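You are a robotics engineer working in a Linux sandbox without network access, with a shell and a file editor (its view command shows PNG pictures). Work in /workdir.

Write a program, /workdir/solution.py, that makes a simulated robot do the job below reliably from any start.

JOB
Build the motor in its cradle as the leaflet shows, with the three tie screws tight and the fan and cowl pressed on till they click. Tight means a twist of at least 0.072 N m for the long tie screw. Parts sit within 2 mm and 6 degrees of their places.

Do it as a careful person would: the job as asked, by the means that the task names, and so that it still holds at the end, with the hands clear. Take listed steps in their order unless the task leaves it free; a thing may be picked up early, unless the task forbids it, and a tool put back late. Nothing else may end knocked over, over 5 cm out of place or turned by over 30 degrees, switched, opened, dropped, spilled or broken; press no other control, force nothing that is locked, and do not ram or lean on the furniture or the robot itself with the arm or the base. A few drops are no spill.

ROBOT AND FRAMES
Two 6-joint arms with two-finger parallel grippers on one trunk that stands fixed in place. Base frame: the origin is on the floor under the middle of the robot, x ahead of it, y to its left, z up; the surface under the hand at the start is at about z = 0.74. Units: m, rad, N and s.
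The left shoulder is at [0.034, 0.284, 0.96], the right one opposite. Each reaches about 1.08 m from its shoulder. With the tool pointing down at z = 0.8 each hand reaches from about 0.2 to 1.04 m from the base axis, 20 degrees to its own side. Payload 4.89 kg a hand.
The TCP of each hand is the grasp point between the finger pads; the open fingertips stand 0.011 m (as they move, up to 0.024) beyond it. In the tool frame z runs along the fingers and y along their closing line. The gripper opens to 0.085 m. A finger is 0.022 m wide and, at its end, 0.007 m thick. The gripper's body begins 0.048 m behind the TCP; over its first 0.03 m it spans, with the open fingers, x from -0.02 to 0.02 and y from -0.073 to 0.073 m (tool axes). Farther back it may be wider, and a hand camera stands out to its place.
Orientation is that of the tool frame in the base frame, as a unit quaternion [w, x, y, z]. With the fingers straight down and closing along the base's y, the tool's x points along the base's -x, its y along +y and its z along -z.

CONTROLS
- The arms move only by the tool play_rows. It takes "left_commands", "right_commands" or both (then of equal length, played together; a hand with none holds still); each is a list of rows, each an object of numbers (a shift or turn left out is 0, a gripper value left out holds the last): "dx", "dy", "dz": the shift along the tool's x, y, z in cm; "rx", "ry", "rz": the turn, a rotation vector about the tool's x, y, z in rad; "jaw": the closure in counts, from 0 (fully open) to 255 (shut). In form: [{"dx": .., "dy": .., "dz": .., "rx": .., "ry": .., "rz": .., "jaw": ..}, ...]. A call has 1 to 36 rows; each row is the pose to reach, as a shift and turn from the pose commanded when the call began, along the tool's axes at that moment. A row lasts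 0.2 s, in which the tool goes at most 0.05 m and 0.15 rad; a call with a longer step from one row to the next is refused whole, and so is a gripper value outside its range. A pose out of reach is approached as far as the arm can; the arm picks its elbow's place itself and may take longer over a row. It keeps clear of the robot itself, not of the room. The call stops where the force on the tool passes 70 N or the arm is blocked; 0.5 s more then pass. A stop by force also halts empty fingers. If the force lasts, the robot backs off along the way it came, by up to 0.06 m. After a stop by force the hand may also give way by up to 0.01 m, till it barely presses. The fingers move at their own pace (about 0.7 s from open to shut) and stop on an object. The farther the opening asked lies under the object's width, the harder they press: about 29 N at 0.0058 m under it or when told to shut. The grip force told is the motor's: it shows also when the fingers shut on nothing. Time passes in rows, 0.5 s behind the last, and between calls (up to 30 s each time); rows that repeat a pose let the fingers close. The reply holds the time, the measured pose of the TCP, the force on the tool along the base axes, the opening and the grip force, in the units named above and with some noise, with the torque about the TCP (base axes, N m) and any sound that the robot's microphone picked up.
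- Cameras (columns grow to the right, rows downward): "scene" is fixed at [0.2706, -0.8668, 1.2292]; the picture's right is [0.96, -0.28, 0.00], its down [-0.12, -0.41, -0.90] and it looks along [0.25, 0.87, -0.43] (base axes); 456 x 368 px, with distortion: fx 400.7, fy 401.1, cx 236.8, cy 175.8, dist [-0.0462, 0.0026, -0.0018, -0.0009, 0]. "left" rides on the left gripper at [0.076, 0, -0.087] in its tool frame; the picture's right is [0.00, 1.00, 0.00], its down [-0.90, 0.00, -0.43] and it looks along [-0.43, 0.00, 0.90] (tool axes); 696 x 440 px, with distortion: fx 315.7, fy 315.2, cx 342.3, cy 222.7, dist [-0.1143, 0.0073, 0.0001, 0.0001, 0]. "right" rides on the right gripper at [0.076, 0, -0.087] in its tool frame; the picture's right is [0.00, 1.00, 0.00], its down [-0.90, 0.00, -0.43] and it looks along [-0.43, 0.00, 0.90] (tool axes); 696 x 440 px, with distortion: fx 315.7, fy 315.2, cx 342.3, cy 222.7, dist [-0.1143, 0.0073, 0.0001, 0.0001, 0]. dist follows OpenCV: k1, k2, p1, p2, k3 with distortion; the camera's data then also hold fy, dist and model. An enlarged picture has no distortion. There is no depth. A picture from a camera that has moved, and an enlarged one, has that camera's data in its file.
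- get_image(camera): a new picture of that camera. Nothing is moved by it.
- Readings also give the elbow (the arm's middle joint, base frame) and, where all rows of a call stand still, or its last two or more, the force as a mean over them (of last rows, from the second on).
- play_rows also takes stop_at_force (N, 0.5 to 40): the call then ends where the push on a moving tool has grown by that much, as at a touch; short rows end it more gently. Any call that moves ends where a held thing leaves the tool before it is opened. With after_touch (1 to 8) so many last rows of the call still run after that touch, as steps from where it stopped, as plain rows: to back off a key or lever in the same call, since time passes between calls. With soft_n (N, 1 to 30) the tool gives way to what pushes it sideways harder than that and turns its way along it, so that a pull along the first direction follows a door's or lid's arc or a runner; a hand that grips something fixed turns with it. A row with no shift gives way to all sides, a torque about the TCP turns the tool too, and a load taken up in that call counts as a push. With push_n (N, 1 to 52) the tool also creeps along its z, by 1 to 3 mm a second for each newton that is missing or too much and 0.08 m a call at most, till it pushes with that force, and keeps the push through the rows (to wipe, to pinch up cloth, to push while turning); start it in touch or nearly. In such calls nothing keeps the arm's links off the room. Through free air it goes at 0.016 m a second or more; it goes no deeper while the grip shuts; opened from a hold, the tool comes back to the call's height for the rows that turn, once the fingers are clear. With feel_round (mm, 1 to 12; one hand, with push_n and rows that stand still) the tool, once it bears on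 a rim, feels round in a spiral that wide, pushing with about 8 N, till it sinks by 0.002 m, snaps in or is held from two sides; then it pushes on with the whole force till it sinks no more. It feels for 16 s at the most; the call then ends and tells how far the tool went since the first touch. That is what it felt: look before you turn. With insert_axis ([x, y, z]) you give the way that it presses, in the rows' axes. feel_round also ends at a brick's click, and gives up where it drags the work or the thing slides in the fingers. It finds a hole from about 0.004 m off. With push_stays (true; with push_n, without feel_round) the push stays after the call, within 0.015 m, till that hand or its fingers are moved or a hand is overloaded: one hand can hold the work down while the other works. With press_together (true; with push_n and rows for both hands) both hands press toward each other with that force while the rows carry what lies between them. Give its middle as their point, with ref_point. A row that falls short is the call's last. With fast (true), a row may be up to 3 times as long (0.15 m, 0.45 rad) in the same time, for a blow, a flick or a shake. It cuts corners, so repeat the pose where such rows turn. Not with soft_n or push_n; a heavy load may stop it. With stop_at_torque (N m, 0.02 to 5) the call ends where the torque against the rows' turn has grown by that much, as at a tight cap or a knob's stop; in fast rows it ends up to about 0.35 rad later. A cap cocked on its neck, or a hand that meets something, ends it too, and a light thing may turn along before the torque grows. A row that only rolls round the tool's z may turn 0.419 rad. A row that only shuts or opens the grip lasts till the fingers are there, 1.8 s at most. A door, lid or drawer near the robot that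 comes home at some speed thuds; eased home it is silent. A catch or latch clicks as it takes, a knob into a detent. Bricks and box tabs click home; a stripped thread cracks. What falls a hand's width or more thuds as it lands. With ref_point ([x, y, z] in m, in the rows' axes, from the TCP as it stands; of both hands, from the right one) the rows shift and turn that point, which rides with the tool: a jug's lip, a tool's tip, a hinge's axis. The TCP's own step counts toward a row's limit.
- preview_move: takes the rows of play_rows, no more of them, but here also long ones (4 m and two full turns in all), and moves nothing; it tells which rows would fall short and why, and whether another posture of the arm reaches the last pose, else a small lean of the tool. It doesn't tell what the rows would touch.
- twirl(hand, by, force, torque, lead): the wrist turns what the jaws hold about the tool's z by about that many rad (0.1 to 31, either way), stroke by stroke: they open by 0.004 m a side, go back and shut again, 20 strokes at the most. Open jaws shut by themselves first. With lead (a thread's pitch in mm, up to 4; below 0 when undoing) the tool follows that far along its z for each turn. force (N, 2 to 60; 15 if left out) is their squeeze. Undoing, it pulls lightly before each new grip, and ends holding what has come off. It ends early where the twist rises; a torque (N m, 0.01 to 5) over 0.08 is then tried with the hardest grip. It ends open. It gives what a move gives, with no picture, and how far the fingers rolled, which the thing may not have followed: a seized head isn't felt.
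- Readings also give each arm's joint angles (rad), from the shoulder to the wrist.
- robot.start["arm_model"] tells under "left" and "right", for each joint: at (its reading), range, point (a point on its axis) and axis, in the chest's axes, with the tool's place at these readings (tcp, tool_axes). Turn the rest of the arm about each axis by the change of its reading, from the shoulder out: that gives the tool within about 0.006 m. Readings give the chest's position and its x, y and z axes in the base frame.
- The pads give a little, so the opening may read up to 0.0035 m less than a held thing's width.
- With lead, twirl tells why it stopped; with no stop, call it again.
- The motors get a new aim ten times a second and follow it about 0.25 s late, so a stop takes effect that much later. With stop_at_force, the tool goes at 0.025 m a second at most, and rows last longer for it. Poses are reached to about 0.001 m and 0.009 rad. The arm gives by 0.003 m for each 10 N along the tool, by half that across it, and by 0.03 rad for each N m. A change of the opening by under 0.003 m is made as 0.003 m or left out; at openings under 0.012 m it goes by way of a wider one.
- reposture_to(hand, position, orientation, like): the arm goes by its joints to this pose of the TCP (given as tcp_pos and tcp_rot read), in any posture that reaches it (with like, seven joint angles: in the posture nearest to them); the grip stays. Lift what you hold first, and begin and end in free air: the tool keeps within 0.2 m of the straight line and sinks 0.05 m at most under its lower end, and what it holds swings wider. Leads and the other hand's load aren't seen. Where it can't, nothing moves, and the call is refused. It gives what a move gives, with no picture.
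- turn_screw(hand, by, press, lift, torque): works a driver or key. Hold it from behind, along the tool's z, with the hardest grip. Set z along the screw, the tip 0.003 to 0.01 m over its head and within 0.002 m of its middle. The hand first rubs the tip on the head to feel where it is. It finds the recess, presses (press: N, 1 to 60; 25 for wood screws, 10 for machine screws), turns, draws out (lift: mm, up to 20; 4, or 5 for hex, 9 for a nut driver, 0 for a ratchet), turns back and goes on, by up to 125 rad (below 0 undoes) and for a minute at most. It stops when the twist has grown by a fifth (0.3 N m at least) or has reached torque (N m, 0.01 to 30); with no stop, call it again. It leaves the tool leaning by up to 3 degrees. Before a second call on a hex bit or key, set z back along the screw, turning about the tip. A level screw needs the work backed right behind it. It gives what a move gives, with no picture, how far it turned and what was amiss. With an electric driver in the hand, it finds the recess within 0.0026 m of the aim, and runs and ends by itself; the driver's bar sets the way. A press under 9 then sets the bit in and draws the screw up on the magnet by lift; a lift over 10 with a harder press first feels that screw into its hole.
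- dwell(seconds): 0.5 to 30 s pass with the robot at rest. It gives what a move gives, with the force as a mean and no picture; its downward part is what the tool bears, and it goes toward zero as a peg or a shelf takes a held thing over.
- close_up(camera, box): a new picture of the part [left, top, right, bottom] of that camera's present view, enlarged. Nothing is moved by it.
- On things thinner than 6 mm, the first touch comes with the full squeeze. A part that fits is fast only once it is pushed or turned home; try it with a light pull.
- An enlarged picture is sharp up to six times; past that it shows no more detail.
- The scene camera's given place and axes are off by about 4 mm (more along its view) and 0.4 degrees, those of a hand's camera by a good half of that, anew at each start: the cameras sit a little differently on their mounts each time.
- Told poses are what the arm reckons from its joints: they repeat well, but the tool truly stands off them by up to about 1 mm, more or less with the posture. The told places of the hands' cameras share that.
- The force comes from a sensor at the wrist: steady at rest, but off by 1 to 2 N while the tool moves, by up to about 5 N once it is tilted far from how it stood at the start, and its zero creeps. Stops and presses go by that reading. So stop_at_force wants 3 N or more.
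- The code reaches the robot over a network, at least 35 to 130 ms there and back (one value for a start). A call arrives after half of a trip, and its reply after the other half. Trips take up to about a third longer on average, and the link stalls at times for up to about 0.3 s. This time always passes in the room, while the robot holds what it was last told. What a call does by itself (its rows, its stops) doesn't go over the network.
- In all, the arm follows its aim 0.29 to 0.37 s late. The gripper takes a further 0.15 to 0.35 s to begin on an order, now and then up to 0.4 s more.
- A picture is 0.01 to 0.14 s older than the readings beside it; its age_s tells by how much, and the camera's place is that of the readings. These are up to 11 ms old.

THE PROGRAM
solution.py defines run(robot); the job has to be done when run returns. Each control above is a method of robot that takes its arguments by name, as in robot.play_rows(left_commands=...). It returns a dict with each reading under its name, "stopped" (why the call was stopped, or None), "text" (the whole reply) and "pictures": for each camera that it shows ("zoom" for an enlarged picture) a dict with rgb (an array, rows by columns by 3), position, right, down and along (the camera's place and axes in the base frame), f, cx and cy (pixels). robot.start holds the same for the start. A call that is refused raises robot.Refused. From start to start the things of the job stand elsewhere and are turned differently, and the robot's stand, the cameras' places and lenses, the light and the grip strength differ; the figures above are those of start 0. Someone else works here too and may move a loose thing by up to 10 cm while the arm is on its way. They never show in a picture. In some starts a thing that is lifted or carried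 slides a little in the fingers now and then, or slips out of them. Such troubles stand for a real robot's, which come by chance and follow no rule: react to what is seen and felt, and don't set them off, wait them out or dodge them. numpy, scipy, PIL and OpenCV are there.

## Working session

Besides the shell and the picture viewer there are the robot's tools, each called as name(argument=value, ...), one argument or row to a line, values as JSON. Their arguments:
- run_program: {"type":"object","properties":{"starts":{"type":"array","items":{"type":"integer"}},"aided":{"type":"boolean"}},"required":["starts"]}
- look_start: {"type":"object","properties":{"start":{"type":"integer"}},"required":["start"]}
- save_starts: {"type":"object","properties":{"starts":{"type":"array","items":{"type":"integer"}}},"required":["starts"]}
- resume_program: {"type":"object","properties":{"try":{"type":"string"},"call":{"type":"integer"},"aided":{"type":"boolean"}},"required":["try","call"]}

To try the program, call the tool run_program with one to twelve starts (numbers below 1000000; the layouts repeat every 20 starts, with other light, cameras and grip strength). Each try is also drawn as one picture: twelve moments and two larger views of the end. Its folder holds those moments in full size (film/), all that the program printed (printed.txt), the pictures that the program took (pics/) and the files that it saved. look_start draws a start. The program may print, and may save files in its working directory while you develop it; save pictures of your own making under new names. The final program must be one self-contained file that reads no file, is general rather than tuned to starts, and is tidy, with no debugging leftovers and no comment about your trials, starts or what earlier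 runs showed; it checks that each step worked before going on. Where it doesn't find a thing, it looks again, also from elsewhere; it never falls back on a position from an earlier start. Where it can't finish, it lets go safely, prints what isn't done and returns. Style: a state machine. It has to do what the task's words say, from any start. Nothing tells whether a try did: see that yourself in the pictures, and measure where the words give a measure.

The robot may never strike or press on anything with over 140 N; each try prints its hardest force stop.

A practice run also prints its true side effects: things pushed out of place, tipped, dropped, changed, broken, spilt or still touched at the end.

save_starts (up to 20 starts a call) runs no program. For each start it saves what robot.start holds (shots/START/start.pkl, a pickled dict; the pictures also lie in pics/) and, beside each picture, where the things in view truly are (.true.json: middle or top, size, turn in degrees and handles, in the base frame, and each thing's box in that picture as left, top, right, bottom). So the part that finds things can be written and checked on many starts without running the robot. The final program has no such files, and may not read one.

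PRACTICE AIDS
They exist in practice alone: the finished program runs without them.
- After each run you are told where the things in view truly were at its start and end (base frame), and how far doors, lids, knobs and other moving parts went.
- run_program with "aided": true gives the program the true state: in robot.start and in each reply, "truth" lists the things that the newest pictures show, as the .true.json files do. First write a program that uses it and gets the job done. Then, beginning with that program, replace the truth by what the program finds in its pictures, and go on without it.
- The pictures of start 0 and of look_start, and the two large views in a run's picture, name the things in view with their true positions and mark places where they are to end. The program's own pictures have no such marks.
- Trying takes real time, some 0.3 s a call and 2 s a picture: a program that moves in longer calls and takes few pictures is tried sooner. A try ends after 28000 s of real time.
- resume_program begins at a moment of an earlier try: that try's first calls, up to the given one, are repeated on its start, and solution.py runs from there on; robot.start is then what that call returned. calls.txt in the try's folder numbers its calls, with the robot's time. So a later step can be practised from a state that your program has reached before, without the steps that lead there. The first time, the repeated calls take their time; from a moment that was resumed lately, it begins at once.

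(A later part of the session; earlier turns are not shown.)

```bash
cd /workdir; cat src/b_table.py src/c_vision.py
```

```text
BOSSES, PINS = (38, 0, 3), (38, 60, 3)        # where the screws and the cradle's pins stand

FAR_SIDE = (Shape("room left to the leaflet and what else stands behind the work")
            .box((660, -700, 0), (900, 700, 100)).box((700, -700, 0), (900, 700, 160))
            .box((740, -700, 0), (900, 700, 215)).box((780, -700, 0), (900, 700, 270)))
PLATE = (Shape("cradle's plate", 80, 6)
         .box((-56, -61, 0), (56, 61, 6)).tube(0, 5, 6, 10, at=(69, 48, 2)).tube(0, 5, 6, 10, at=(69, 132, 2)))
STAND = Shape("rotor stand", 26, 42).box((-17, -17, 0), (17, 17, 42)).box((-15, -29, 0), (15, 29, 4))
RACK = Shape("screw rack", 22, 36).box((-13, -13, 0), (13, 13, 36)).box((-12, -25, 0), (12, 25, 4))
HOLDER = (Shape("screwdriver holder", 19, 74, sure=0.3)
          .ring((4.2, 74)).line((13, -11, 74), (13, 11, 74), count=4)
          .box((-13, -13, 0), (13, 13, 74)).box((-12, -25, 0), (12, 25, 4)))
CRADLE = (Shape("cradle", 46, 46, top=2, period=120, stand=PLATE)
          .ring((45.7, 33.4), (26.25, 33.6)).tube(26, 46, 6, 34)
          .ring((3.15, 43.3), (1, 45.7), at=PINS).tube(0, 3.15, 34, 43.3, at=PINS))
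FLANGE = (Shape("flange", 46, 24, top=4, period=120)
          .ring((45.55, 9.8), (30.35, 14), (14.05, 22), (5.5, 15), (16.1, 21.8), (6.48, 16), (13.05, 21), (29.2, 12.8))
          .ring((46, 4.5), (32.05, 10.3))
          .ring((5.85, 23.8), (4.8, 24), (2.6, 21.7), at=BOSSES).ring((3.65, 9.6), at=PINS)
          .tube(5.5, 46, 4, 10).tube(29.2, 32, 10, 13.8, wall=False).tube(5.5, 16.4, 10, 16, wall=False)
          .tube(13.1, 16.4, 10, 22).tube(3.6, 6.1, 10, 24, at=BOSSES))
BEARING = (Shape("bearing", 13, 8, top=3, reversible=True)
           .ring((12.5, 8), (10.92, 8), (7.18, 8), (5.6, 8), (12.94, 0.4)).tube(5.1, 13, 0, 8))
STATOR = (Shape("stator", 29, 66, top=2, reversible=True)
          .ring((25.85, 65.6), (28.8, 65), (29, 61.2), (29, 0.1), (26.2, 60.5), (29, 4.8), (25.85, 0.4))
          .tube(26, 29, 0, 66).tube(16, 26, 12, 54, wall=False))
ROTOR = (Shape("rotor", 15.5, 130, top=2, stand=STAND, sunk=5, sure=0.3)
         .ring((13.6, 75.5), (14.5, 74), (14.6, 71.5), (3.2, 130), (4.45, 128.3), (4.5, 123.6), (6.8, 88.5))
         .ring((15.3, 45), (14, 41.5), (3.8, 0.3)).tube(0, 4, 0.3, 30).tube(0, 5, 30, 41.5)
         .tube(0, 15.4, 45, 70).tube(0, 14.3, 41.5, 75.5, wall=False).tube(0, 7, 75.5, 88.5)
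         .tube(0, 4.95, 88.5, 97.5).tube(0, 4.5, 97.5, 128.3))
SHIELD = (Shape("end shield", 44, 37, top=4, period=120)
          .ring((5.45, 36.8), (22.76, 30.05), (24.67, 30.05), (17.0, 36.7), (25.7, 29))
          .ring((2.56, 25.4), at=BOSSES).ring((5.88, 26), at=BOSSES, arc=(-47, 47))
          .line((42, 4.3, 26), (21.8, 23.2, 26), count=3).line((42, -4.3, 26), (21.8, -23.2, 26), count=3)
          .tube(5.4, 17.2, 26, 37).tube(22.7, 25.8, 26, 29.6, wall=False).tube(5.4, 32, 20, 26, wall=False)
          .tube(2.6, 6, 0, 26, at=BOSSES).box((20, -13, 20), (33, 13, 26), count=3))
SCREW = (Shape("tie screw", 4.5, 67, top=2, stand=RACK, sunk=3, sure=0.3)
         .ring((3.25, 67), (4.35, 65.9), (4.4, 62.5), (2.2, 0.4)).tube(0, 4.4, 62.5, 66.5).tube(0, 2.4, 0.4, 62.5))
SEAL = (Shape("seal", 10, 9, top=3, reversible=True)
        .ring((10, 8.15), (9.2, 9), (5.46, 9), (4.64, 8.15), (10, 0.8), (4.64, 0.85)).tube(4.7, 10, 0, 9))
FAN = (Shape("fan", 23, 13, top=3, period=45)
       .ring((22.96, 1.8), (8, 12.85), (4.63, 13)).tube(4.7, 8, 0, 13, wall=False).tube(4.7, 23, 0, 1.8, wall=False)
       .line((8, 0.8, 12), (22.8, 0.8, 12), (22.8, -0.8, 12), (8, -0.8, 12), count=8)
       .box((8, -0.8, 0), (22.8, 0.8, 12), count=8))
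COWL = (Shape("cowl", 29, 40, top=4, period=45)
        .ring((23.96, 40), (20.88, 39.9), (19.14, 39.9), (15.87, 39.9), (14.13, 39.9), (10.85, 39.9), (29, 0))
        .line((6, 0.8, 39.9), (24, 0.8, 39.9), count=8).line((6, -0.8, 39.9), (24, -0.8, 39.9), count=8)
        .tube(0, 29, 0, 36).tube(0, 27, 36, 39.9, wall=False))
DRIVER = (Shape("screwdriver", 17, 206, top=1, period=180, stand=HOLDER, sunk=2, lobes=(0.027, -0.045),
                sure=0.35)
          .ring((15.8, 200), (15.8, 190), (12, 128), (12.3, 108))
          .tube(0, 2.9, 8, 100).tube(0, 11.3, 102, 135, wall=False).tube(0, 15, 135, 204, wall=False))


def fingertip_reach(opening):
    """How far the fingertips stand beyond the TCP."""
    return float(np.interp(opening / MM, [0, 10, 18, 28, 38, 52, 65, 85],
                           [23.9, 24.0, 24.1, 23.6, 22.5, 20.2, 17.3, 10.7])) * MM


def fingers(opening):
    """The two fingers in the tool frame, a little larger than they are."""
    inner, tip = opening / 2 / MM - 0.5, fingertip_reach(opening) / MM + 1
    return (Shape("fingers").box((-12, inner, tip - 39), (12, inner + 9, tip), count=2)
            .box((-12, inner, tip - 39), (12, inner + 16, tip - 6), count=2)
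            .box((-21, inner, -60), (21, 74, tip - 38), count=2))

# -------------------------------------------------------------------- vision

def brightness_slopes(image):
    return [cv2.Sobel(image, cv2.CV_32F, *way, scale=1 / 8) for way in ((1, 0), (0, 1))]


def hidden(points, eye, solids):
    """Which points are behind one of the solids."""
    behind = np.zeros(len(points), bool)
    for shape, pose in solids:
        behind |= shape.hides(pose.local(points), pose.local(eye))
    return behind


class View:
    """An undistorted picture with its camera's pose and its brightness slopes."""

    def __init__(self, picture, mount=None, tint=None):
        rgb = np.ascontiguousarray(picture["rgb"])
        self.f, self.cx, self.cy = picture["f"], picture["cx"], picture["cy"]
        axes = np.column_stack([picture["right"], picture["down"], picture["along"]])
        self.told = Pose(picture["position"], Rotation.from_matrix(axes).as_matrix())
        self.camera = self.told * mount if mount else self.told
        self.image = cv2.GaussianBlur(rgb.astype(np.float32), (0, 0), 1.1)
        self.size = np.array(rgb.shape[1::-1])
        self.dx, self.dy = brightness_slopes(self.image)
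        self.grain = max(0.35, float(np.percentile(np.linalg.norm(self.dx, axis=2), 30)) * 1.3)
        self.tint, self.maps, self.blockers = tint, None, []

    def edge_maps(self):
        if self.maps is None:
            self.maps = direction_maps(self.dx / self.grain, self.dy / self.grain)
        return self.maps

    def pixels(self):
        return np.stack(np.meshgrid(*(np.arange(float(size)) for size in self.size)), -1)

    def table_colour(self):
        grid = np.stack(np.meshgrid(*np.linspace(*WORK_AREA, 60).T, [TABLE]), -1).reshape(-1, 3)
        uv = self.project(grid)
        return np.median(self.read(self.image, uv[self.inside(uv)]), axis=0)

    def strangeness(self, uv):
        """How far the colours of pixels are from the table's, in light or shade; from 1 on it counts."""
        shade = np.log((self.read(self.image, uv) + 8) / (self.tint + 8))
        return np.maximum(np.std(shade, axis=-1) / 0.065, -shade.mean(-1) / 0.9)

    def shows(self, uv, solids):
        """Which pixels one of the solids covers."""
        return hidden(self.camera.p + self.rays(uv).reshape(-1, 3), self.camera.p, solids).reshape(uv.shape[:-1])

    def covered(self, solids, margin):
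        """A mask of the solids, with a margin of that many pixels."""
        mask = np.uint8(self.shows(self.pixels()[::2, ::2], solids))
        return cv2.resize(cv2.dilate(mask, np.ones((margin + 1,) * 2, np.uint8)), tuple(self.size)) > 0

    def marked(self, solids, margin):
        """A picture that is 1 on unknown things, -1 on the bare table and 0 on the known solids."""
        strange = np.clip(2 * self.strangeness(self.pixels()) - 2, -1, 1)
        return np.float32(strange * ~self.covered(solids + self.blockers, margin))

    def project(self, points):
        local = self.camera.local(points)
        depth = np.maximum(local[..., 2:], 1e-3)
        return local[..., :2] / depth * self.f + [self.cx, self.cy]

    def rays(self, uv):
        flat = (np.asarray(uv, float) - [self.cx, self.cy]) / self.f
        return np.concatenate([flat, np.ones_like(flat[..., :1])], -1) @ self.camera.R.T

    def on_level(self, uv, level):
        rays = self.rays(uv)
        return self.camera.p + rays * (level - self.camera.p[2]) / np.minimum(rays[..., 2:], -0.05)

    def inside(self, uv, margin=3):
        return np.all((uv >= margin) & (uv < self.size - margin), axis=-1)

    def scale(self, point):
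        """Pixels to the metre at a point."""
        return self.f / max(self.camera.local(point)[2], 0.02)

    @staticmethod
    def read(image, uv):
        uv = np.asarray(uv, np.float32)
        flat = uv.reshape(-1, 2)
        padded = np.pad(flat, ((0, -len(flat) % 1024), (0, 0))).reshape(-1, 1024, 2)
        values = cv2.remap(image, padded, None, cv2.INTER_LINEAR, borderMode=cv2.BORDER_REPLICATE)
        return values.reshape(-1, *image.shape[2:])[:len(flat)].reshape(*uv.shape[:-1], *image.shape[2:])

    def slopes(self, uv, normal):
        """The slopes of the colours across and along an edge, in units of the grain."""
        dx, dy = self.read(self.dx, uv), self.read(self.dy, uv)
        nx, ny = normal[..., :1], normal[..., 1:]
        return (dx * nx + dy * ny) / self.grain, (dy * nx - dx * ny) / self.grain


class Outline:
    """The edge points of a shape that a view shows, with their normals in the picture."""

    def __init__(self, view, shape, pose, blockers=(), spacing=5):
        eye = view.camera.p
        points, tangents, self.tags = shape.edges(pose.local(eye), spacing / view.scale(pose.at(shape.middle)))
        world = pose.at(points)
        uv = view.project(world)
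        along = view.project(world + tangents @ pose.R.T * 1e-4) - uv
        keep = view.inside(uv) & ~shape.hides(points, pose.local(eye))
        keep &= ~hidden(world, eye, [*blockers, *view.blockers])
        along = unit(along[keep])
        self.points, self.uv, self.tags = points[keep], uv[keep], self.tags[keep]
        self.normal = np.column_stack([-along[:, 1], along[:, 0]])


def edge_worth(across, along):
    """Between 0 and 1: how much the slopes look like an edge of the wanted direction."""
    across, along = np.sum(across ** 2, axis=-1), np.sum(along ** 2, axis=-1)
    return np.maximum(across - 3 * along, 0) / (across + along + 12)


def nearest_edges(view, uv, normal, reach):
    """For each point the offset of the best edge within reach along its normal, and its weight."""
    steps = np.arange(-np.ceil(reach) - 1, np.ceil(reach) + 1.5, 0.5 if reach < 5 else 1.0)
    tangent = np.column_stack([normal[:, 1], -normal[:, 0]])
    line = uv[:, None] + steps[:, None] * normal[:, None]
    band = line[None] + np.array([-1.5, 0, 1.5])[:, None, None, None] * tangent[None, :, None]
    across, along = (slope.mean(0) for slope in view.slopes(band, normal[None, :, None]))
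    strength, worth = np.linalg.norm(across, axis=-1), edge_worth(across, along)
    before, here, after = strength[:, :-2], strength[:, 1:-1], strength[:, 2:]
    merit = (here > before) * (here >= after) * worth[:, 1:-1] * here ** 0.3
    merit *= np.exp(-(steps[1:-1] / reach) ** 2 * 1.5)
    rows, best = np.arange(len(uv)), merit.argmax(1)
    before, here, after = before[rows, best], here[rows, best], after[rows, best]
    between = 0.5 * (after - before) / np.maximum(2 * here - before - after, 1e-6)
    offset = steps[1:-1][best] + np.clip(between, -0.5, 0.5) * (steps[1] - steps[0])
    return offset, worth[rows, best + 1] * (merit[rows, best] > 0)


def edge_equations(view, outline, pose, reach):
    """Weighted equations of the edge offsets, in shifts and turns of the thing."""
    world = pose.at(outline.points)
    offset, weight = nearest_edges(view, view.project(world), outline.normal, reach)
    local = view.camera.local(world)
    gain = np.column_stack([outline.normal, -np.sum(outline.normal * local[:, :2], 1) / local[:, 2]])
    outward = gain @ view.camera.R.T
    weight = weight / (1 + (offset / max(0.4 * reach, 0.8)) ** 2) ** 2
    return np.hstack([outward, np.cross(world - pose.p, outward)]), offset * local[:, 2] / view.f, weight


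def direction_maps(dx, dy, count=12):
    """For each of count directions, a picture of how well thin edges of that normal show."""
    xx, xy, yy = np.sum(dx * dx, 2), np.sum(dx * dy, 2), np.sum(dy * dy, 2)
    whole, maps = xx + yy, []
    for angle in np.arange(count) * np.pi / count:
        cos, sin = np.float32(np.cos(angle)), np.float32(np.sin(angle))
        across = cos * cos * xx + 2 * cos * sin * xy + sin * sin * yy
        around = cv2.blur(across, (7, 7))
        maps.append(np.maximum(4 * across - 3 * whole, 0) / (0.7 * whole + 0.6 * around + 12))
    return np.array(maps)


def slide_scores(maps, uv, normal, reach):
    """The mean edge worth of an outline for each shift within reach (columns, rows)."""
    reach = np.asarray(reach, int)
    bins = np.round(np.arctan2(normal[:, 1], normal[:, 0]) / np.pi * len(maps)).astype(int) % len(maps)
    scores = np.zeros(2 * reach[::-1] + 1, np.float32)
    size = np.array(maps.shape[:0:-1])
    for point, k in zip(np.round(uv).astype(int), bins):
        low, high = np.maximum(point - reach, 0), np.minimum(point + reach + 1, size)
        if np.all(high > low):
            a, b = low - point + reach, high - point + reach
            scores[a[1]:b[1], a[0]:b[0]] += maps[k, low[1]:high[1], low[0]:high[0]]
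    return scores / max(len(uv), 1)


def peaks(scores, count, apart):
    """The best local maxima as (score, column, row)."""
    rows, columns = np.nonzero(scores >= cv2.dilate(scores, np.ones((2 * apart + 1,) * 2, np.uint8)))
    order = np.argsort(-scores[rows, columns])[:count]
    return [(float(scores[rows[k], columns[k]]), columns[k], rows[k]) for k in order]


class Fit:
    """A pose measured in a view: how well its edges show, and how firmly they fix the pose."""

    def __init__(self, pose, score=0.0, firmness=None):
        self.pose, self.score = pose, score
        self.firmness = np.zeros((6, 6)) if firmness is None else firmness


def slack(shift, angles, axes=np.eye(3), lever=(0, 0, 0)):
    """How far a pose may be off: mm along the axes, degrees about them round a pivot lever behind its foot."""
    effect = np.block([[axes, np.cross(axes.T, lever).T], [np.zeros((3, 3)), axes]])
    return effect @ np.diag(np.r_[np.multiply(shift, MM), np.multiply(angles, DEG)] ** 2) @ effect.T


def refine(views, shape, guess, spread, blockers=(), reaches=(6, 4, 3, 2, 1.5)):
    """Pulls a shape onto the edges near it in some views, as far as the slack in spread lets it."""
    pose, prior = guess, np.linalg.inv(spread)
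    for reach in reaches:
        outlines = [Outline(view, shape, pose, blockers) for view in views]
        if min(len(outline.uv) for outline in outlines) < 12:
            return Fit(pose)
        equations = [edge_equations(view, outline, pose, reach) for view, outline in zip(views, outlines)]
        effect, offset, weight = map(np.concatenate, zip(*equations))
        weight = weight * min(1.0, 60 / len(weight)) / (0.15 * MM) ** 2
        firmness = effect.T @ (effect * weight[:, None])
        away = np.r_[pose.p - guess.p, turn_vector(pose.R @ guess.R.T)]
        step = np.linalg.solve(firmness + prior, effect.T @ (offset * weight) - prior @ away)
        pose = Pose(pose.p + step[:3], turn(step[3:]) @ pose.R)
    edges = [nearest_edges(view, view.project(pose.at(outline.points)), outline.normal, 2)
             for view, outline in zip(views, outlines)]
    return Fit(pose, min(np.mean(worth * np.exp(-(offset / 1.3) ** 2)) for offset, worth in edges), firmness)


def match(view, shape, guess, spread, blockers=(), reach=4 * MM, variants=None, tries=3):
    """The best fit of a shape within reach of a guess, or of any variant of the guess."""
    found = []
    for start in variants or [guess]:
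        outline = Outline(view, shape, start, blockers, spacing=7)
        if len(outline.uv) < 10:
            continue
        middle = start.at(outline.points.mean(0))
        pixels = int(min(reach * view.scale(middle), 150)) + 1
        scores = slide_scores(view.edge_maps(), outline.uv, outline.normal, (pixels, pixels))
        slope = (view.project(middle + np.eye(3) * 1e-4) - view.project(middle)).T / 1e-4
        loose = spread[:3, :3] @ slope.T
        for score, column, row in peaks(cv2.GaussianBlur(scores, (0, 0), 1.0), tries, 3):
            shift = loose @ np.linalg.solve(slope @ loose, [column - pixels, row - pixels])
            found.append((score, start.moved(shift)))
    found.sort(key=lambda item: -item[0])
    fits = [refine([view], shape, pose, spread, blockers) for _, pose in found[:tries]]
    return max(fits, key=lambda fit: fit.score, default=Fit(guess))


def solve_mount(views, fits, start):
    """How the camera truly sits on its hand, and where the thing is that all views show."""
    spread = np.array([2.5 * MM, 2.5 * MM, 5 * MM] + [0.005] * 3 + [0.01, 0.01, 1 * MM] + [0.002, 0.002, 0.2])
    wobble = np.diag(np.square([0.25 * MM] * 3 + [0.002] * 3))
    matrix, pull = np.diag(1 / spread ** 2), np.zeros(12)
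    for view, fit in zip(views, fits):
        pose = view.told * view.camera.inverse() * fit.pose
        axes, lever = view.told.R, np.cross(np.eye(3), pose.p - view.told.p).T
        effect = np.hstack([-np.block([[axes, lever @ axes], [np.zeros((3, 3)), axes]]), np.eye(6)])
        weight = np.linalg.inv(np.linalg.inv(fit.firmness + np.eye(6)) + wobble)
        matrix += effect.T @ weight @ effect
        pull += effect.T @ weight @ np.r_[pose.p - start.p, turn_vector(pose.R @ start.R.T)]
    found = np.linalg.solve(matrix, pull)
    return Pose(found[:3], turn(found[3:6])), Pose(start.p + found[6:9], yawed(start.yaw + found[11]))


def calibrated(views, shape, start):
    """The camera's mount and the pose of a thing on the table; and how many of the views agree with them."""
    mount, pose = Pose(), start
    for depths, reach in ((range(-12, 13, 3), 12 * MM), ((-2, 0, 2), 3 * MM)):
        fits = []
        for view in views:
            view.camera = view.told * mount
            variants = [pose.moved(unit(pose.p - view.camera.p) * depth * MM) for depth in depths]
            fits.append(match(view, shape, pose, slack((3, 3, 3), (0.3, 0.3, 3)), (), reach, variants, tries=5))
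        sure = [k for k, fit in enumerate(fits) if fit.score > 0.5]
        mount, pose = solve_mount([views[k] for k in sure], [fits[k] for k in sure], Pose(start.p, pose.R))
    return mount, pose, len(sure)


def standing(shape, pose):
    """The stand of a thing that waits at a pose, as a list of solids."""
    return [(shape.stand, Pose(pose.p - UP * shape.sunk))] if shape.stand else []


def apartness(view, shape, pose):
    """Two shares: how well the thing covers the table, and how much bare table is round it."""
    solids = [(shape, pose)] + standing(shape, pose)
    corners = view.project(np.vstack([solid.hull(place) for solid, place in solids]))
    pitch = (shape.stand or shape).radius / 14 * view.scale(pose.p)
    uv = np.stack(np.meshgrid(*(np.arange(a - 7 * pitch, b + 7 * pitch, pitch)
                                for a, b in zip(corners.min(0), corners.max(0)))), -1)
    away = cv2.distanceTransform(np.uint8(~view.shows(uv, solids)), cv2.DIST_L2, 3)
    seen, strange = view.inside(uv) & ~view.shows(uv, view.blockers), view.strangeness(uv)
    body, halo = away == 0, (away > 2.5) & (away < 4.5)
    cover = np.sum(body & seen & (strange > (0.8 if shape.stand else 1.2))) / max(body.sum(), 1)
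    return cover, np.mean((strange[halo & seen] < 1.4).tolist() or [0])


def sightings(view, shape, table, count=4):
    """Fits of a waiting thing at the places of a view where its top rings show best."""
    level = table + shape.sunk
    corners = view.on_level([[0, 0], [view.size[0], 0], view.size, [0, view.size[1]]], level + shape.rings[0][3])
    low, high = np.maximum(corners[:, :2].min(0), WORK_AREA[0]), np.minimum(corners[:, :2].max(0), WORK_AREA[1])
    if np.any(high - low < 20 * MM):
        return []
    pitch = max(np.sqrt(np.prod(high - low)) / 500, min(shape.radius / 10, 1.25 * MM))
    grid = np.stack(np.meshgrid(*(np.arange(a, b, pitch) for a, b in zip(low, high))), -1)
    scores, planes = 0, {}
    for _, _, radius, z, _, _ in shape.rings[:shape.top]:
        key = round(z / (2 * MM))
        if key not in planes:
            flat = view.read(view.image, view.project(np.dstack([grid, np.full(grid.shape[:2], level + z)])))
            planes[key] = direction_maps(*brightness_slopes(flat / view.grain))
        angles = np.arange(24) * np.pi / 12
        normal, half = np.column_stack([np.cos(angles), np.sin(angles)]), np.array(grid.shape[1::-1]) // 2
        scores = scores + slide_scores(planes[key], half + normal * radius / pitch, normal, half)
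    fits = []
    for _, column, row in peaks(cv2.GaussianBlur(scores, (0, 0), 0.7), count, 6):
        guess = Pose([*(low + pitch * np.array([column, row])), level])
        fits.append(match(view, shape, guess, slack((2, 2, 0.5), (0.1, 0.1, 3)), standing(shape, guess),
                          reach=3 * MM, variants=shape.turns(guess), tries=2))
    return fits


def changes(before, after, table):
    """How much each pixel of a view differs from an earlier view from the same place; from 1 on it counts."""
    uv, near = after.pixels(), np.ones((3, 3), np.uint8)
    new = np.log(after.image + 30)
    old = np.log(before.read(before.image, before.project(after.on_level(uv, table + 30 * MM))) + 30)
    old += np.median(new - old, axis=(0, 1))
    light = np.maximum(new - cv2.dilate(old, near), cv2.erode(old, near) - new).max(-1)
    change = np.maximum(np.std(new - old, axis=-1) / 0.03, light / 0.12)
    return change * (after.strangeness(uv) > 0.6) * ~after.covered(before.blockers, 12)


def patches(change, count=4):
    """The weightiest connected parts of a change, each as a mask."""
    total, labels = cv2.connectedComponents(cv2.dilate(np.uint8(change > 1), np.ones((5, 5), np.uint8)))
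    weights = np.bincount(labels.ravel(), np.clip(change - 1, 0, 1.5).ravel())
    return [(labels == k) & (change > 1) for k in np.argsort(-weights)[:count] if weights[k] > 20]


def overlap(view, shape, pose, patch, blockers):
    """The share that a patch and the part of a thing that shows have in common."""
    uv = view.pixels()[::5, ::5]
    body, patch = view.shows(uv, [(shape, pose)]), patch[::5, ::5]
    points = view.camera.p + view.rays(uv[body]) * view.camera.local(pose.at(shape.middle))[2]
    body[body] = patch[body] | ~hidden(points, view.camera.p, blockers)
    return np.sum(body & patch) / max(np.sum(body | patch), 1)


def hunt(view, shape, patch, levels, blockers, count=6):
    """The likeliest poses of a thing that rests in any way on one of the levels, where the view shows a patch."""
    middle = np.argwhere(patch).mean(0)[::-1]
    shrink = min(80 / max(shape.height, 2 * shape.radius) / view.scale(view.on_level(middle, levels[0])), 1)
    small, weight = (cv2.resize(image, None, fx=shrink, fy=shrink, interpolation=cv2.INTER_AREA)
                     for image in (view.image, np.float32(patch)))
    maps = direction_maps(*brightness_slopes(cv2.GaussianBlur(small, (0, 0), 0.8) / view.grain))
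    maps = np.array([cv2.GaussianBlur(one, (0, 0), 0.8) for one in maps])
    maps *= 0.3 + 0.7 * cv2.dilate(weight, np.ones((5, 5), np.uint8))
    found, total, reach = [], 1500, np.array([36, 36])
    for level, k in product(levels, range(total // (1 + shape.reversible))):
        axes = yawed(2.4 * k) @ turn([0, np.arccos(1 - (2 * k + 1) / total), 0])
        height = level + shape.resting(axes)
        outline = Outline(view, shape, Pose(view.on_level(middle, height) - axes @ shape.middle, axes), (), 4 / shrink)
        scores = slide_scores(maps, (outline.uv + 0.5) * shrink - 0.5, outline.normal, reach)
        shift = (cv2.minMaxLoc(scores)[3] - reach) / shrink
        found.append(Fit(Pose(view.on_level(middle + shift, height) - axes @ shape.middle, axes),
                         scores.max() * np.sqrt(len(outline.uv))))
    found = sorted(found, key=lambda fit: -fit.score)[:200]
    found.sort(key=lambda fit: -fit.score * overlap(view, shape, fit.pose, patch, blockers))
    fits = []
    while found and len(fits) < count:
        guess = found[0].pose
        found = [fit for fit in found
                 if fit.pose.R[:, 2] @ guess.R[:, 2] < np.cos(12 * DEG) or norm(fit.pose.p - guess.p) > 20 * MM]
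        spread = slack((3, 3, 3), (5, 5, 5), lever=-guess.R @ shape.middle)
        fit = match(view, shape, guess, spread, blockers, 3 * MM, shape.turns(guess), tries=2)
        fits.append(refine([view], shape, fit.pose, spread, blockers))
        fits[-1].score *= np.sqrt(overlap(view, shape, fits[-1].pose, patch, blockers))
    return [fit.pose for fit in sorted(fits, key=lambda fit: -fit.score)[:4]]


def lying(marks, shape, levels, floor):
    """The pose of a slender thing, at about one of the levels, whose silhouette is most like what some views mark.

    marks: views, each with a picture that is 1 on the thing, -1 beside it and 0 where that can't be told.
    floor: tells for points how high the things under them are.
    The pose is bred from many guesses, each a middle and an axis.
    """
    heights = np.r_[-0.04, np.linspace(0.01, 0.98, 48), 1.04] * shape.height
    radii = np.array([max([tube[3] for tube in shape.tubes if tube[4] < z < tube[5]] + [2 * MM]) for z in heights])
    along, across = heights - shape.height / 2, np.outer(radii, [-1.15, -0.8, -0.4, 0, 0.4, 0.8, 1.15])
    balance, weights = np.average(along, weights=radii ** 2), np.outer(radii / radii.sum(), [-1, 1, 1, 1, 1, 1, -1]) / 7
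    across[:, [0, -1]] += [-1.2 * MM, 1.2 * MM]                  # the outermost samples are to fall beside it,
    weights[[0, -1]] = -0.005                                    # and the first and last ones beyond its ends

    def worth(middles, axes):
        spines = middles[:, None] + along[:, None] * axes[:, None]
        sunk = floor(spines[:, 2::5]) + radii[2::5] - spines[:, 2::5, 2]
        total = -np.abs(sunk.max(1)) / 0.15
        for view, mark in marks:
            sides = np.cross(axes, unit(middles - view.camera.p))
            points = spines[:, :, None] + across[..., None] * unit(sides)[:, None, None]
            alike = np.sum(view.read(np.pad(mark[1:-1, 1:-1], 1), view.project(points)) * weights, axis=(1, 2))
            total += alike * np.linalg.norm(sides, axis=1) / len(marks)
        return total

    chance, count = np.random.default_rng(0), 6000
    axes = unit(chance.normal(size=(count, 3)) * [1, 1, 0.2])
    spots = np.vstack([view.on_level(chance.choice(np.argwhere(mark >= mark.max()), 200)[:, ::-1], level)
                       for view, mark in marks for level in levels])
    middles = np.resize(spots, (count, 3)) + UP * chance.uniform(0, 1.3 * shape.radius, (count, 1))
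    middles += axes * chance.uniform(-0.4, 0.4, (count, 1)) * shape.height
    for spread in np.geomspace(0.1, 0.003, 24):
        best = np.tile(np.argsort((middles + axes * balance)[:, 2] / 0.4 - worth(middles, axes))[:40], 25)
        steps = chance.normal(size=(3, len(best), 3)) * spread * (np.arange(len(best)) >= 40)[:, None]
        middles = middles[best] + (steps[0] * 0.3 + axes[best] * steps[1, :, :1]) * shape.height
        axes = unit(axes[best] + steps[2]) * np.where(np.arange(len(best)) < 850, 1, -1)[:, None]
    pose = Pose(middles[0], yawed(np.arctan2(axes[0, 1], axes[0, 0])) @ turn([0, np.arccos(axes[0, 2]), 0]))
    return Fit(pose * Pose(-shape.middle), worth(middles[:1], axes[:1])[0])


def confirmed(first, second, shape, pose, blockers):
    """The best fit in two views of a thing that the first of them shows as if at a pose."""
    ray = unit(pose.at(shape.middle) - first.camera.p)
    hinge = unit(np.cross(ray, pose.R[:, 2]))
    variants = [swung(pose, shape.middle, turn(hinge * angle * DEG) @ pose.R[:, 2]).moved(ray * depth * MM)
                for angle in range(-18, 19, 3) for depth in range(-16, 17, 8)]
    spread = slack((1, 1, 5), (3, 3, 3), swing(UP, -ray), -pose.R @ shape.middle)
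    fit = match(second, shape, pose, spread, blockers, 3 * MM, variants, tries=4)
    return refine([first, second], shape, fit.pose, spread, blockers, (10, 8, 6, 4, 3, 2))


def corners(mask):
    """The pixels at the corners of the box round a mask."""
    return np.array([[x, y] for x in (columns.min(), columns.max()) for y in (rows.min(), rows.max())])
```

```bash
cd /workdir; cat src/d_arm.py src/e_bench.py
```

```text
# ----------------------------------------------------------------------- arm

def tool(position, yaw=0.0, pitch=0.0):
    """A tool pose with the fingers down, turned by yaw and leaned forward by pitch."""
    return Pose(position, yawed(yaw) @ turn([0, -pitch, 0]) @ DOWN)


def fingertips(point, opening, yaw, pitch=0.0):
    """The tool pose that has the middle between its fingertips at a point."""
    return tool(point, yaw, pitch) * Pose(-UP * fingertip_reach(opening))


def heading(pose):
    """The yaw of a tool pose."""
    return float(np.arctan2(-pose.R[0, 1], pose.R[1, 1]))


def jaw_count(opening):
    return float(np.interp(opening / MM, [0, 10.4, 18.4, 28.4, 38.4, 52.4, 65.3, 85.2],
                           [255, 225, 200, 170, 140, 100, 60, 0]))


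class Arm:
    """One arm with its hand and camera, moved by absolute poses."""

    def __init__(self, robot, side):
        self.robot, self.side, self.sign = robot, side, 1 if side == "left" else -1
        self.clicks = 0                                            # how many it has heard
        self.take(robot.start)
        self.aim = self.pose
        self.lens = robot.start["pictures"][side]
        self.seat = self.pose.inverse() * View(self.lens).told     # the camera as told, in the tool frame
        self.mount = Pose()                                        # what calibration adds to that
        self.table, self.tint = TABLE, None                        # the table as this arm and camera find it
        self.middles = []                                          # how far aside the camera has seen held parts

    def take(self, reply):
        w, x, y, z = reply[self.side + "_tcp_rot"]
        self.pose = Pose(reply[self.side + "_tcp_pos"], Rotation.from_quat([x, y, z, w]).as_matrix())
        self.opening, self.squeeze = reply[self.side + "_gripper_width"], reply[self.side + "_finger_force"]
        self.stopped = reply["stopped"] or ("out of reach" if "out of reach" in reply["text"] else None)
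        self.clicks += bool(re.search("heard:.*(snap|click)", reply["text"]))

    def mirrored(self, place):
        """The upright hand's pose at a place that is given for the left arm."""
        return tool(np.multiply(place, [1, self.sign, 1]))

    def commands(self, poses, jaw=None):
        rows = []
        for pose in poses:
            step = self.aim.inverse() * pose
            values = np.r_[step.p * 100, turn_vector(step.R)].round(5).tolist()
            rows.append(dict(zip(("dx", "dy", "dz", "rx", "ry", "rz"), values)))
            if jaw is not None:
                rows[-1]["jaw"] = round(jaw)
        return {self.side + "_commands": rows}

    def reaches(self, *goals):
        poses = []
        for start, goal in zip((self.aim, *goals), goals):
            poses += self.line(start, goal, 1.0)[::-8][::-1]
        return "would fall short" not in self.robot.preview_move(**self.commands(poses))["text"]

    def play(self, poses, jaw=None, **options):
        """Goes through poses, one a row.  Returns whether the call ran to its end."""
        for first in range(0, len(poses), 36):
            start, batch = self.aim, poses[first:first + 36]
            self.take(self.robot.play_rows(**self.commands(batch, jaw), **options))
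            self.aim = batch[-1]
            if self.stopped:
                way = unit(self.aim.p - start.p)
                on_line = Pose(start.p + way * (way @ (self.pose.p - start.p)), self.aim.R)
                self.aim = on_line if "row's line" in self.stopped else self.pose
                return False
        return True

    def line(self, start, end, step):
        """Poses from start to end; the yaw changes without passing the half turn."""
        first, last = heading(start), heading(end)
        lean = yawed(-first) @ start.R
        leaning = turn_vector(yawed(-last) @ end.R @ lean.T)
        count = int(np.ceil(max(norm(end.p - start.p) / step, (abs(last - first) + norm(leaning)) / 0.14, 1)))
        return [Pose(start.p + (end.p - start.p) * t, yawed(first + (last - first) * t) @ turn(leaning * t) @ lean)
                for t in np.arange(1, count + 1) / count]

    def move(self, *goals, step=0.035, jaw=None, **options):
        """Goes through free air along straight lines."""
        poses = []
        for goal in goals:
            poses += self.line(poses[-1] if poses else self.aim, goal, step)
        arrived = self.play(poses + poses[-1:], jaw, **options)
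        off = self.aim.inverse() * self.pose
        if arrived and norm(off.p) < 2 * MM and norm(turn_vector(off.R)) < 0.02:
            self.aim = self.aim * Pose(off.p * 0.2, turn(turn_vector(off.R) * 0.2))
        return arrived and norm(off.p) < 5 * MM

    def settle(self, goal, point=(0, 0, 0), within=0.75 * MM):
        """Nudges the aim till a point of the tool stands over where the goal pose has it."""
        for _ in range(3):
            miss = (goal.at(point) - self.pose.at(point)) * [1, 1, 0]
            if norm(miss) > within:
                self.play([self.aim.moved(0.7 * miss)] * 2)

    def grip(self, opening):
        self.play([self.aim], jaw_count(opening))

    def rest(self, seconds=0.5):
        self.take(self.robot.dwell(seconds=seconds))

    def turn_screw(self, **options):
        """Works the driver for one call.  Returns how far it turned."""
        reply = self.robot.turn_screw(hand=self.side, **options)
        self.take(reply)
        self.aim = self.pose
        return abs(reply["turned"])

    def overview(self):
        view = self.picture([0, 0, *self.lens["rgb"].shape[1::-1]])
        view.tint = view.table_colour()
        return view

    def picture(self, box):
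        reply = self.robot.close_up(camera=self.side, box=[int(value) for value in box])
        view = View(reply["pictures"]["zoom"], self.mount, self.tint)
        if self.tint is None:
            view.tint = self.tint = view.table_colour()
        view.blockers = [(fingers(self.opening), self.pose)]
        return view

    def look(self, points, margin=6 * MM):
        """An enlarged picture of the place where the points are."""
        local = (self.pose * self.seat * self.mount).local(np.atleast_2d(points))
        depth = np.maximum(local[:, 2:], 0.03)
        flat = local[:, :2] / depth
        squared = np.minimum(np.sum(flat ** 2, 1, keepdims=True), 2)
        k1, k2 = self.lens["dist"][:2]
        uv = flat * (1 + k1 * squared + k2 * squared ** 2) * self.lens["f"] + [self.lens["cx"], self.lens["cy"]]
        pad = margin / depth * self.lens["f"]
        low, high = (uv - pad).min(0), (uv + pad).max(0)
        size = np.array(self.lens["rgb"].shape[1::-1])
        half = size / 2 * np.clip(max(*(high - low) / size, self.lens["f"] / depth.mean() / FINEST), 1 / 6, 1)
        middle = np.clip((low + high) / 2, half, size - half)
        return self.picture([*(middle - half), *(middle + half)])

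    def viewpoint(self, target, distance, yaw, slant, pitch=0.0):
        """The tool pose whose camera sees the target from that far, along a ray slanted forward."""
        pose = tool(target, yaw, pitch)
        ray = yawed(yaw) @ [np.sin(slant), 0, -np.cos(slant)]
        return pose.moved(-ray * distance - pose.R @ self.seat.p)

# --------------------------------------------------------------------- bench

COUNTS = {CRADLE: 1, FLANGE: 1, BEARING: 2, STATOR: 1, ROTOR: 1, SHIELD: 1, SCREW: 3, DRIVER: 1, SEAL: 1, FAN: 1,
          COWL: 1}


class Thing:
    """A shape at a pose.  One that waits stands upright on the table or in its stand."""

    def __init__(self, shape, pose, worth=0.0, waits=True):
        self.shape, self.pose, self.worth, self.waits = shape, pose, worth, waits

    def stand(self):
        return standing(self.shape, self.pose) if self.waits else []

    def overlaps(self, other):
        return norm((self.pose.p - other.pose.p)[:2]) < 0.8 * (self.shape.radius + other.shape.radius)


def underside(opening):
    """Points on the lowest faces of the gripper, its camera and the wrist, in the tool frame."""
    half, tip = opening / 2 / MM, fingertip_reach(opening) / MM
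    faces = [(-11, 11, half, half + 7, tip), (-11, 11, half, half + 14, tip - 6),
             (-20, 20, half, half + 31, tip - 40), (-20, 20, 0, half / 2 + 52, tip - 56), (-20, 20, 0, 73, tip - 70),
             (-55, 100, 0, 20, -80), (-38, 38, 0, 38, -95), (-110, 110, 0, 110, -185)]
    points = [(x, side * y, z) for x0, x1, y0, y1, z in faces for side in (-1, 1)
              for x in np.linspace(x0, x1, 9) for y in np.linspace(y0, y1, 5)]
    return np.array(points) * MM


class Bench:
    """What is known to be on the table: waiting things, their stands, and the motor as far as it is built."""

    def __init__(self):
        self.loose, self.built, self.stands = [], [], []

    def having(self, shape):
        return [thing for thing in self.loose if thing.shape is shape]

    def missing(self):
        known = [thing.shape for thing in self.loose + self.built]
        return [shape for shape, count in COUNTS.items() if known.count(shape) < count]

    def topmost(self, shape):
        return [thing for thing in self.stands + self.built if thing.shape is shape][-1]

    def solids(self, but=None):
        things = [thing for thing in self.loose + self.built + self.stands if thing is not but]
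        return [(thing.shape, thing.pose) for thing in things] + sum((thing.stand() for thing in self.loose), [])

    def forget(self, thing):
        self.loose = [other for other in self.loose if other is not thing]
        self.built = [other for other in self.built if other is not thing]

    def take(self, thing):
        """Notes that a thing has left its place, and that its stand stays."""
        self.forget(thing)
        for stand in (Thing(*solid) for solid in thing.stand()):
            if not any(stand.overlaps(other) for other in self.stands):
                self.stands.append(stand)

    def learn(self, view, table, shapes):
        """Takes in the things of these shapes that a view shows; the best fit explains a place."""
        seen = []
        for shape in shapes:
            for fit in sightings(view, shape, table, COUNTS[shape] + 3):
                cover, apart = apartness(view, shape, fit.pose)
                worth = fit.score * cover * (cover * min(apart + 0.2, 0.85) if shape is SCREW else apart)
                if fit.score > 0.42 and worth > 0.3:
                    seen.append(Thing(shape, fit.pose, worth))
        kept = []
        for thing in sorted(self.loose + seen, key=lambda thing: -thing.worth):
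            alike = sum(other.shape is thing.shape for other in kept + self.built)
            if alike < COUNTS[thing.shape] and not any(thing.overlaps(other) for other in kept + self.built):
                kept.append(thing)
        self.loose = kept

    def riddles(self, view, table):
        """How much each pixel shows something on the table that no known thing explains; from 1 on it counts."""
        uv = view.pixels()
        strange = view.strangeness(uv) / 1.4
        _, labels = cv2.connectedComponents(np.uint8(strange > 1))
        beyond = np.unique(labels[~within(WORK_AREA, view.on_level(uv, table))])
        return strange * ~np.isin(labels, beyond) * ~view.covered(self.solids() + view.blockers, 6)

    def floor(self, points, table):
        """How high the table or the known things are under the points."""
        posts = self.posts()
        beside = gaps(points.reshape(-1, 3), posts)[0]
        return np.where(beside < 0, posts[:, -1], table).max(1).reshape(points.shape[:-1])

    def landing(self, view, pixel, table):
        """Where the ray through a pixel first meets a known thing or the table."""
        points = np.array([view.on_level(pixel, level) for level in table + np.arange(160, -1, -2) * MM])
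        return points[np.argmax(points[:, 2] < self.floor(points, table) + 1 * MM)]

    def posts(self, but=None):
        """All solids as upright prisms with round corners: x, y, yaw, two half widths, rounding and top."""
        rows = []
        for shape, pose in self.solids(but) + [(FAR_SIDE, Pose(UP * TABLE))]:
            for x, y, _, outer, _, top in shape.tubes:
                rows.append([*pose.at([x, y, 0])[:2], 0, 0, 0, outer, pose.p[2] + top])
            for low, high, axes in shape.boxes:
                box = pose * Pose(axes @ (low + high) / 2, axes)
                rows.append([*box.p[:2], box.yaw, *(high - low)[:2] / 2, 0, pose.p[2] + high[2]])
        return np.array(rows).reshape(-1, 7)


def gaps(points, posts):
    """How far each point is beside and above each post."""
    x, y, yaw, length, width, rounding, top = posts.T
    offset = (points[:, :1] - x + 1j * (points[:, 1:2] - y)) * np.exp(-1j * yaw)
    along, across = np.abs(offset.real) - length, np.abs(offset.imag) - width
    beside = np.hypot(np.maximum(along, 0), np.maximum(across, 0)) + np.minimum(np.maximum(along, across), 0)
    return beside - rounding, points[:, 2:] - top


def clearance(points, posts):
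    return float(np.maximum(*gaps(points, posts)).min(initial=1.0))
```

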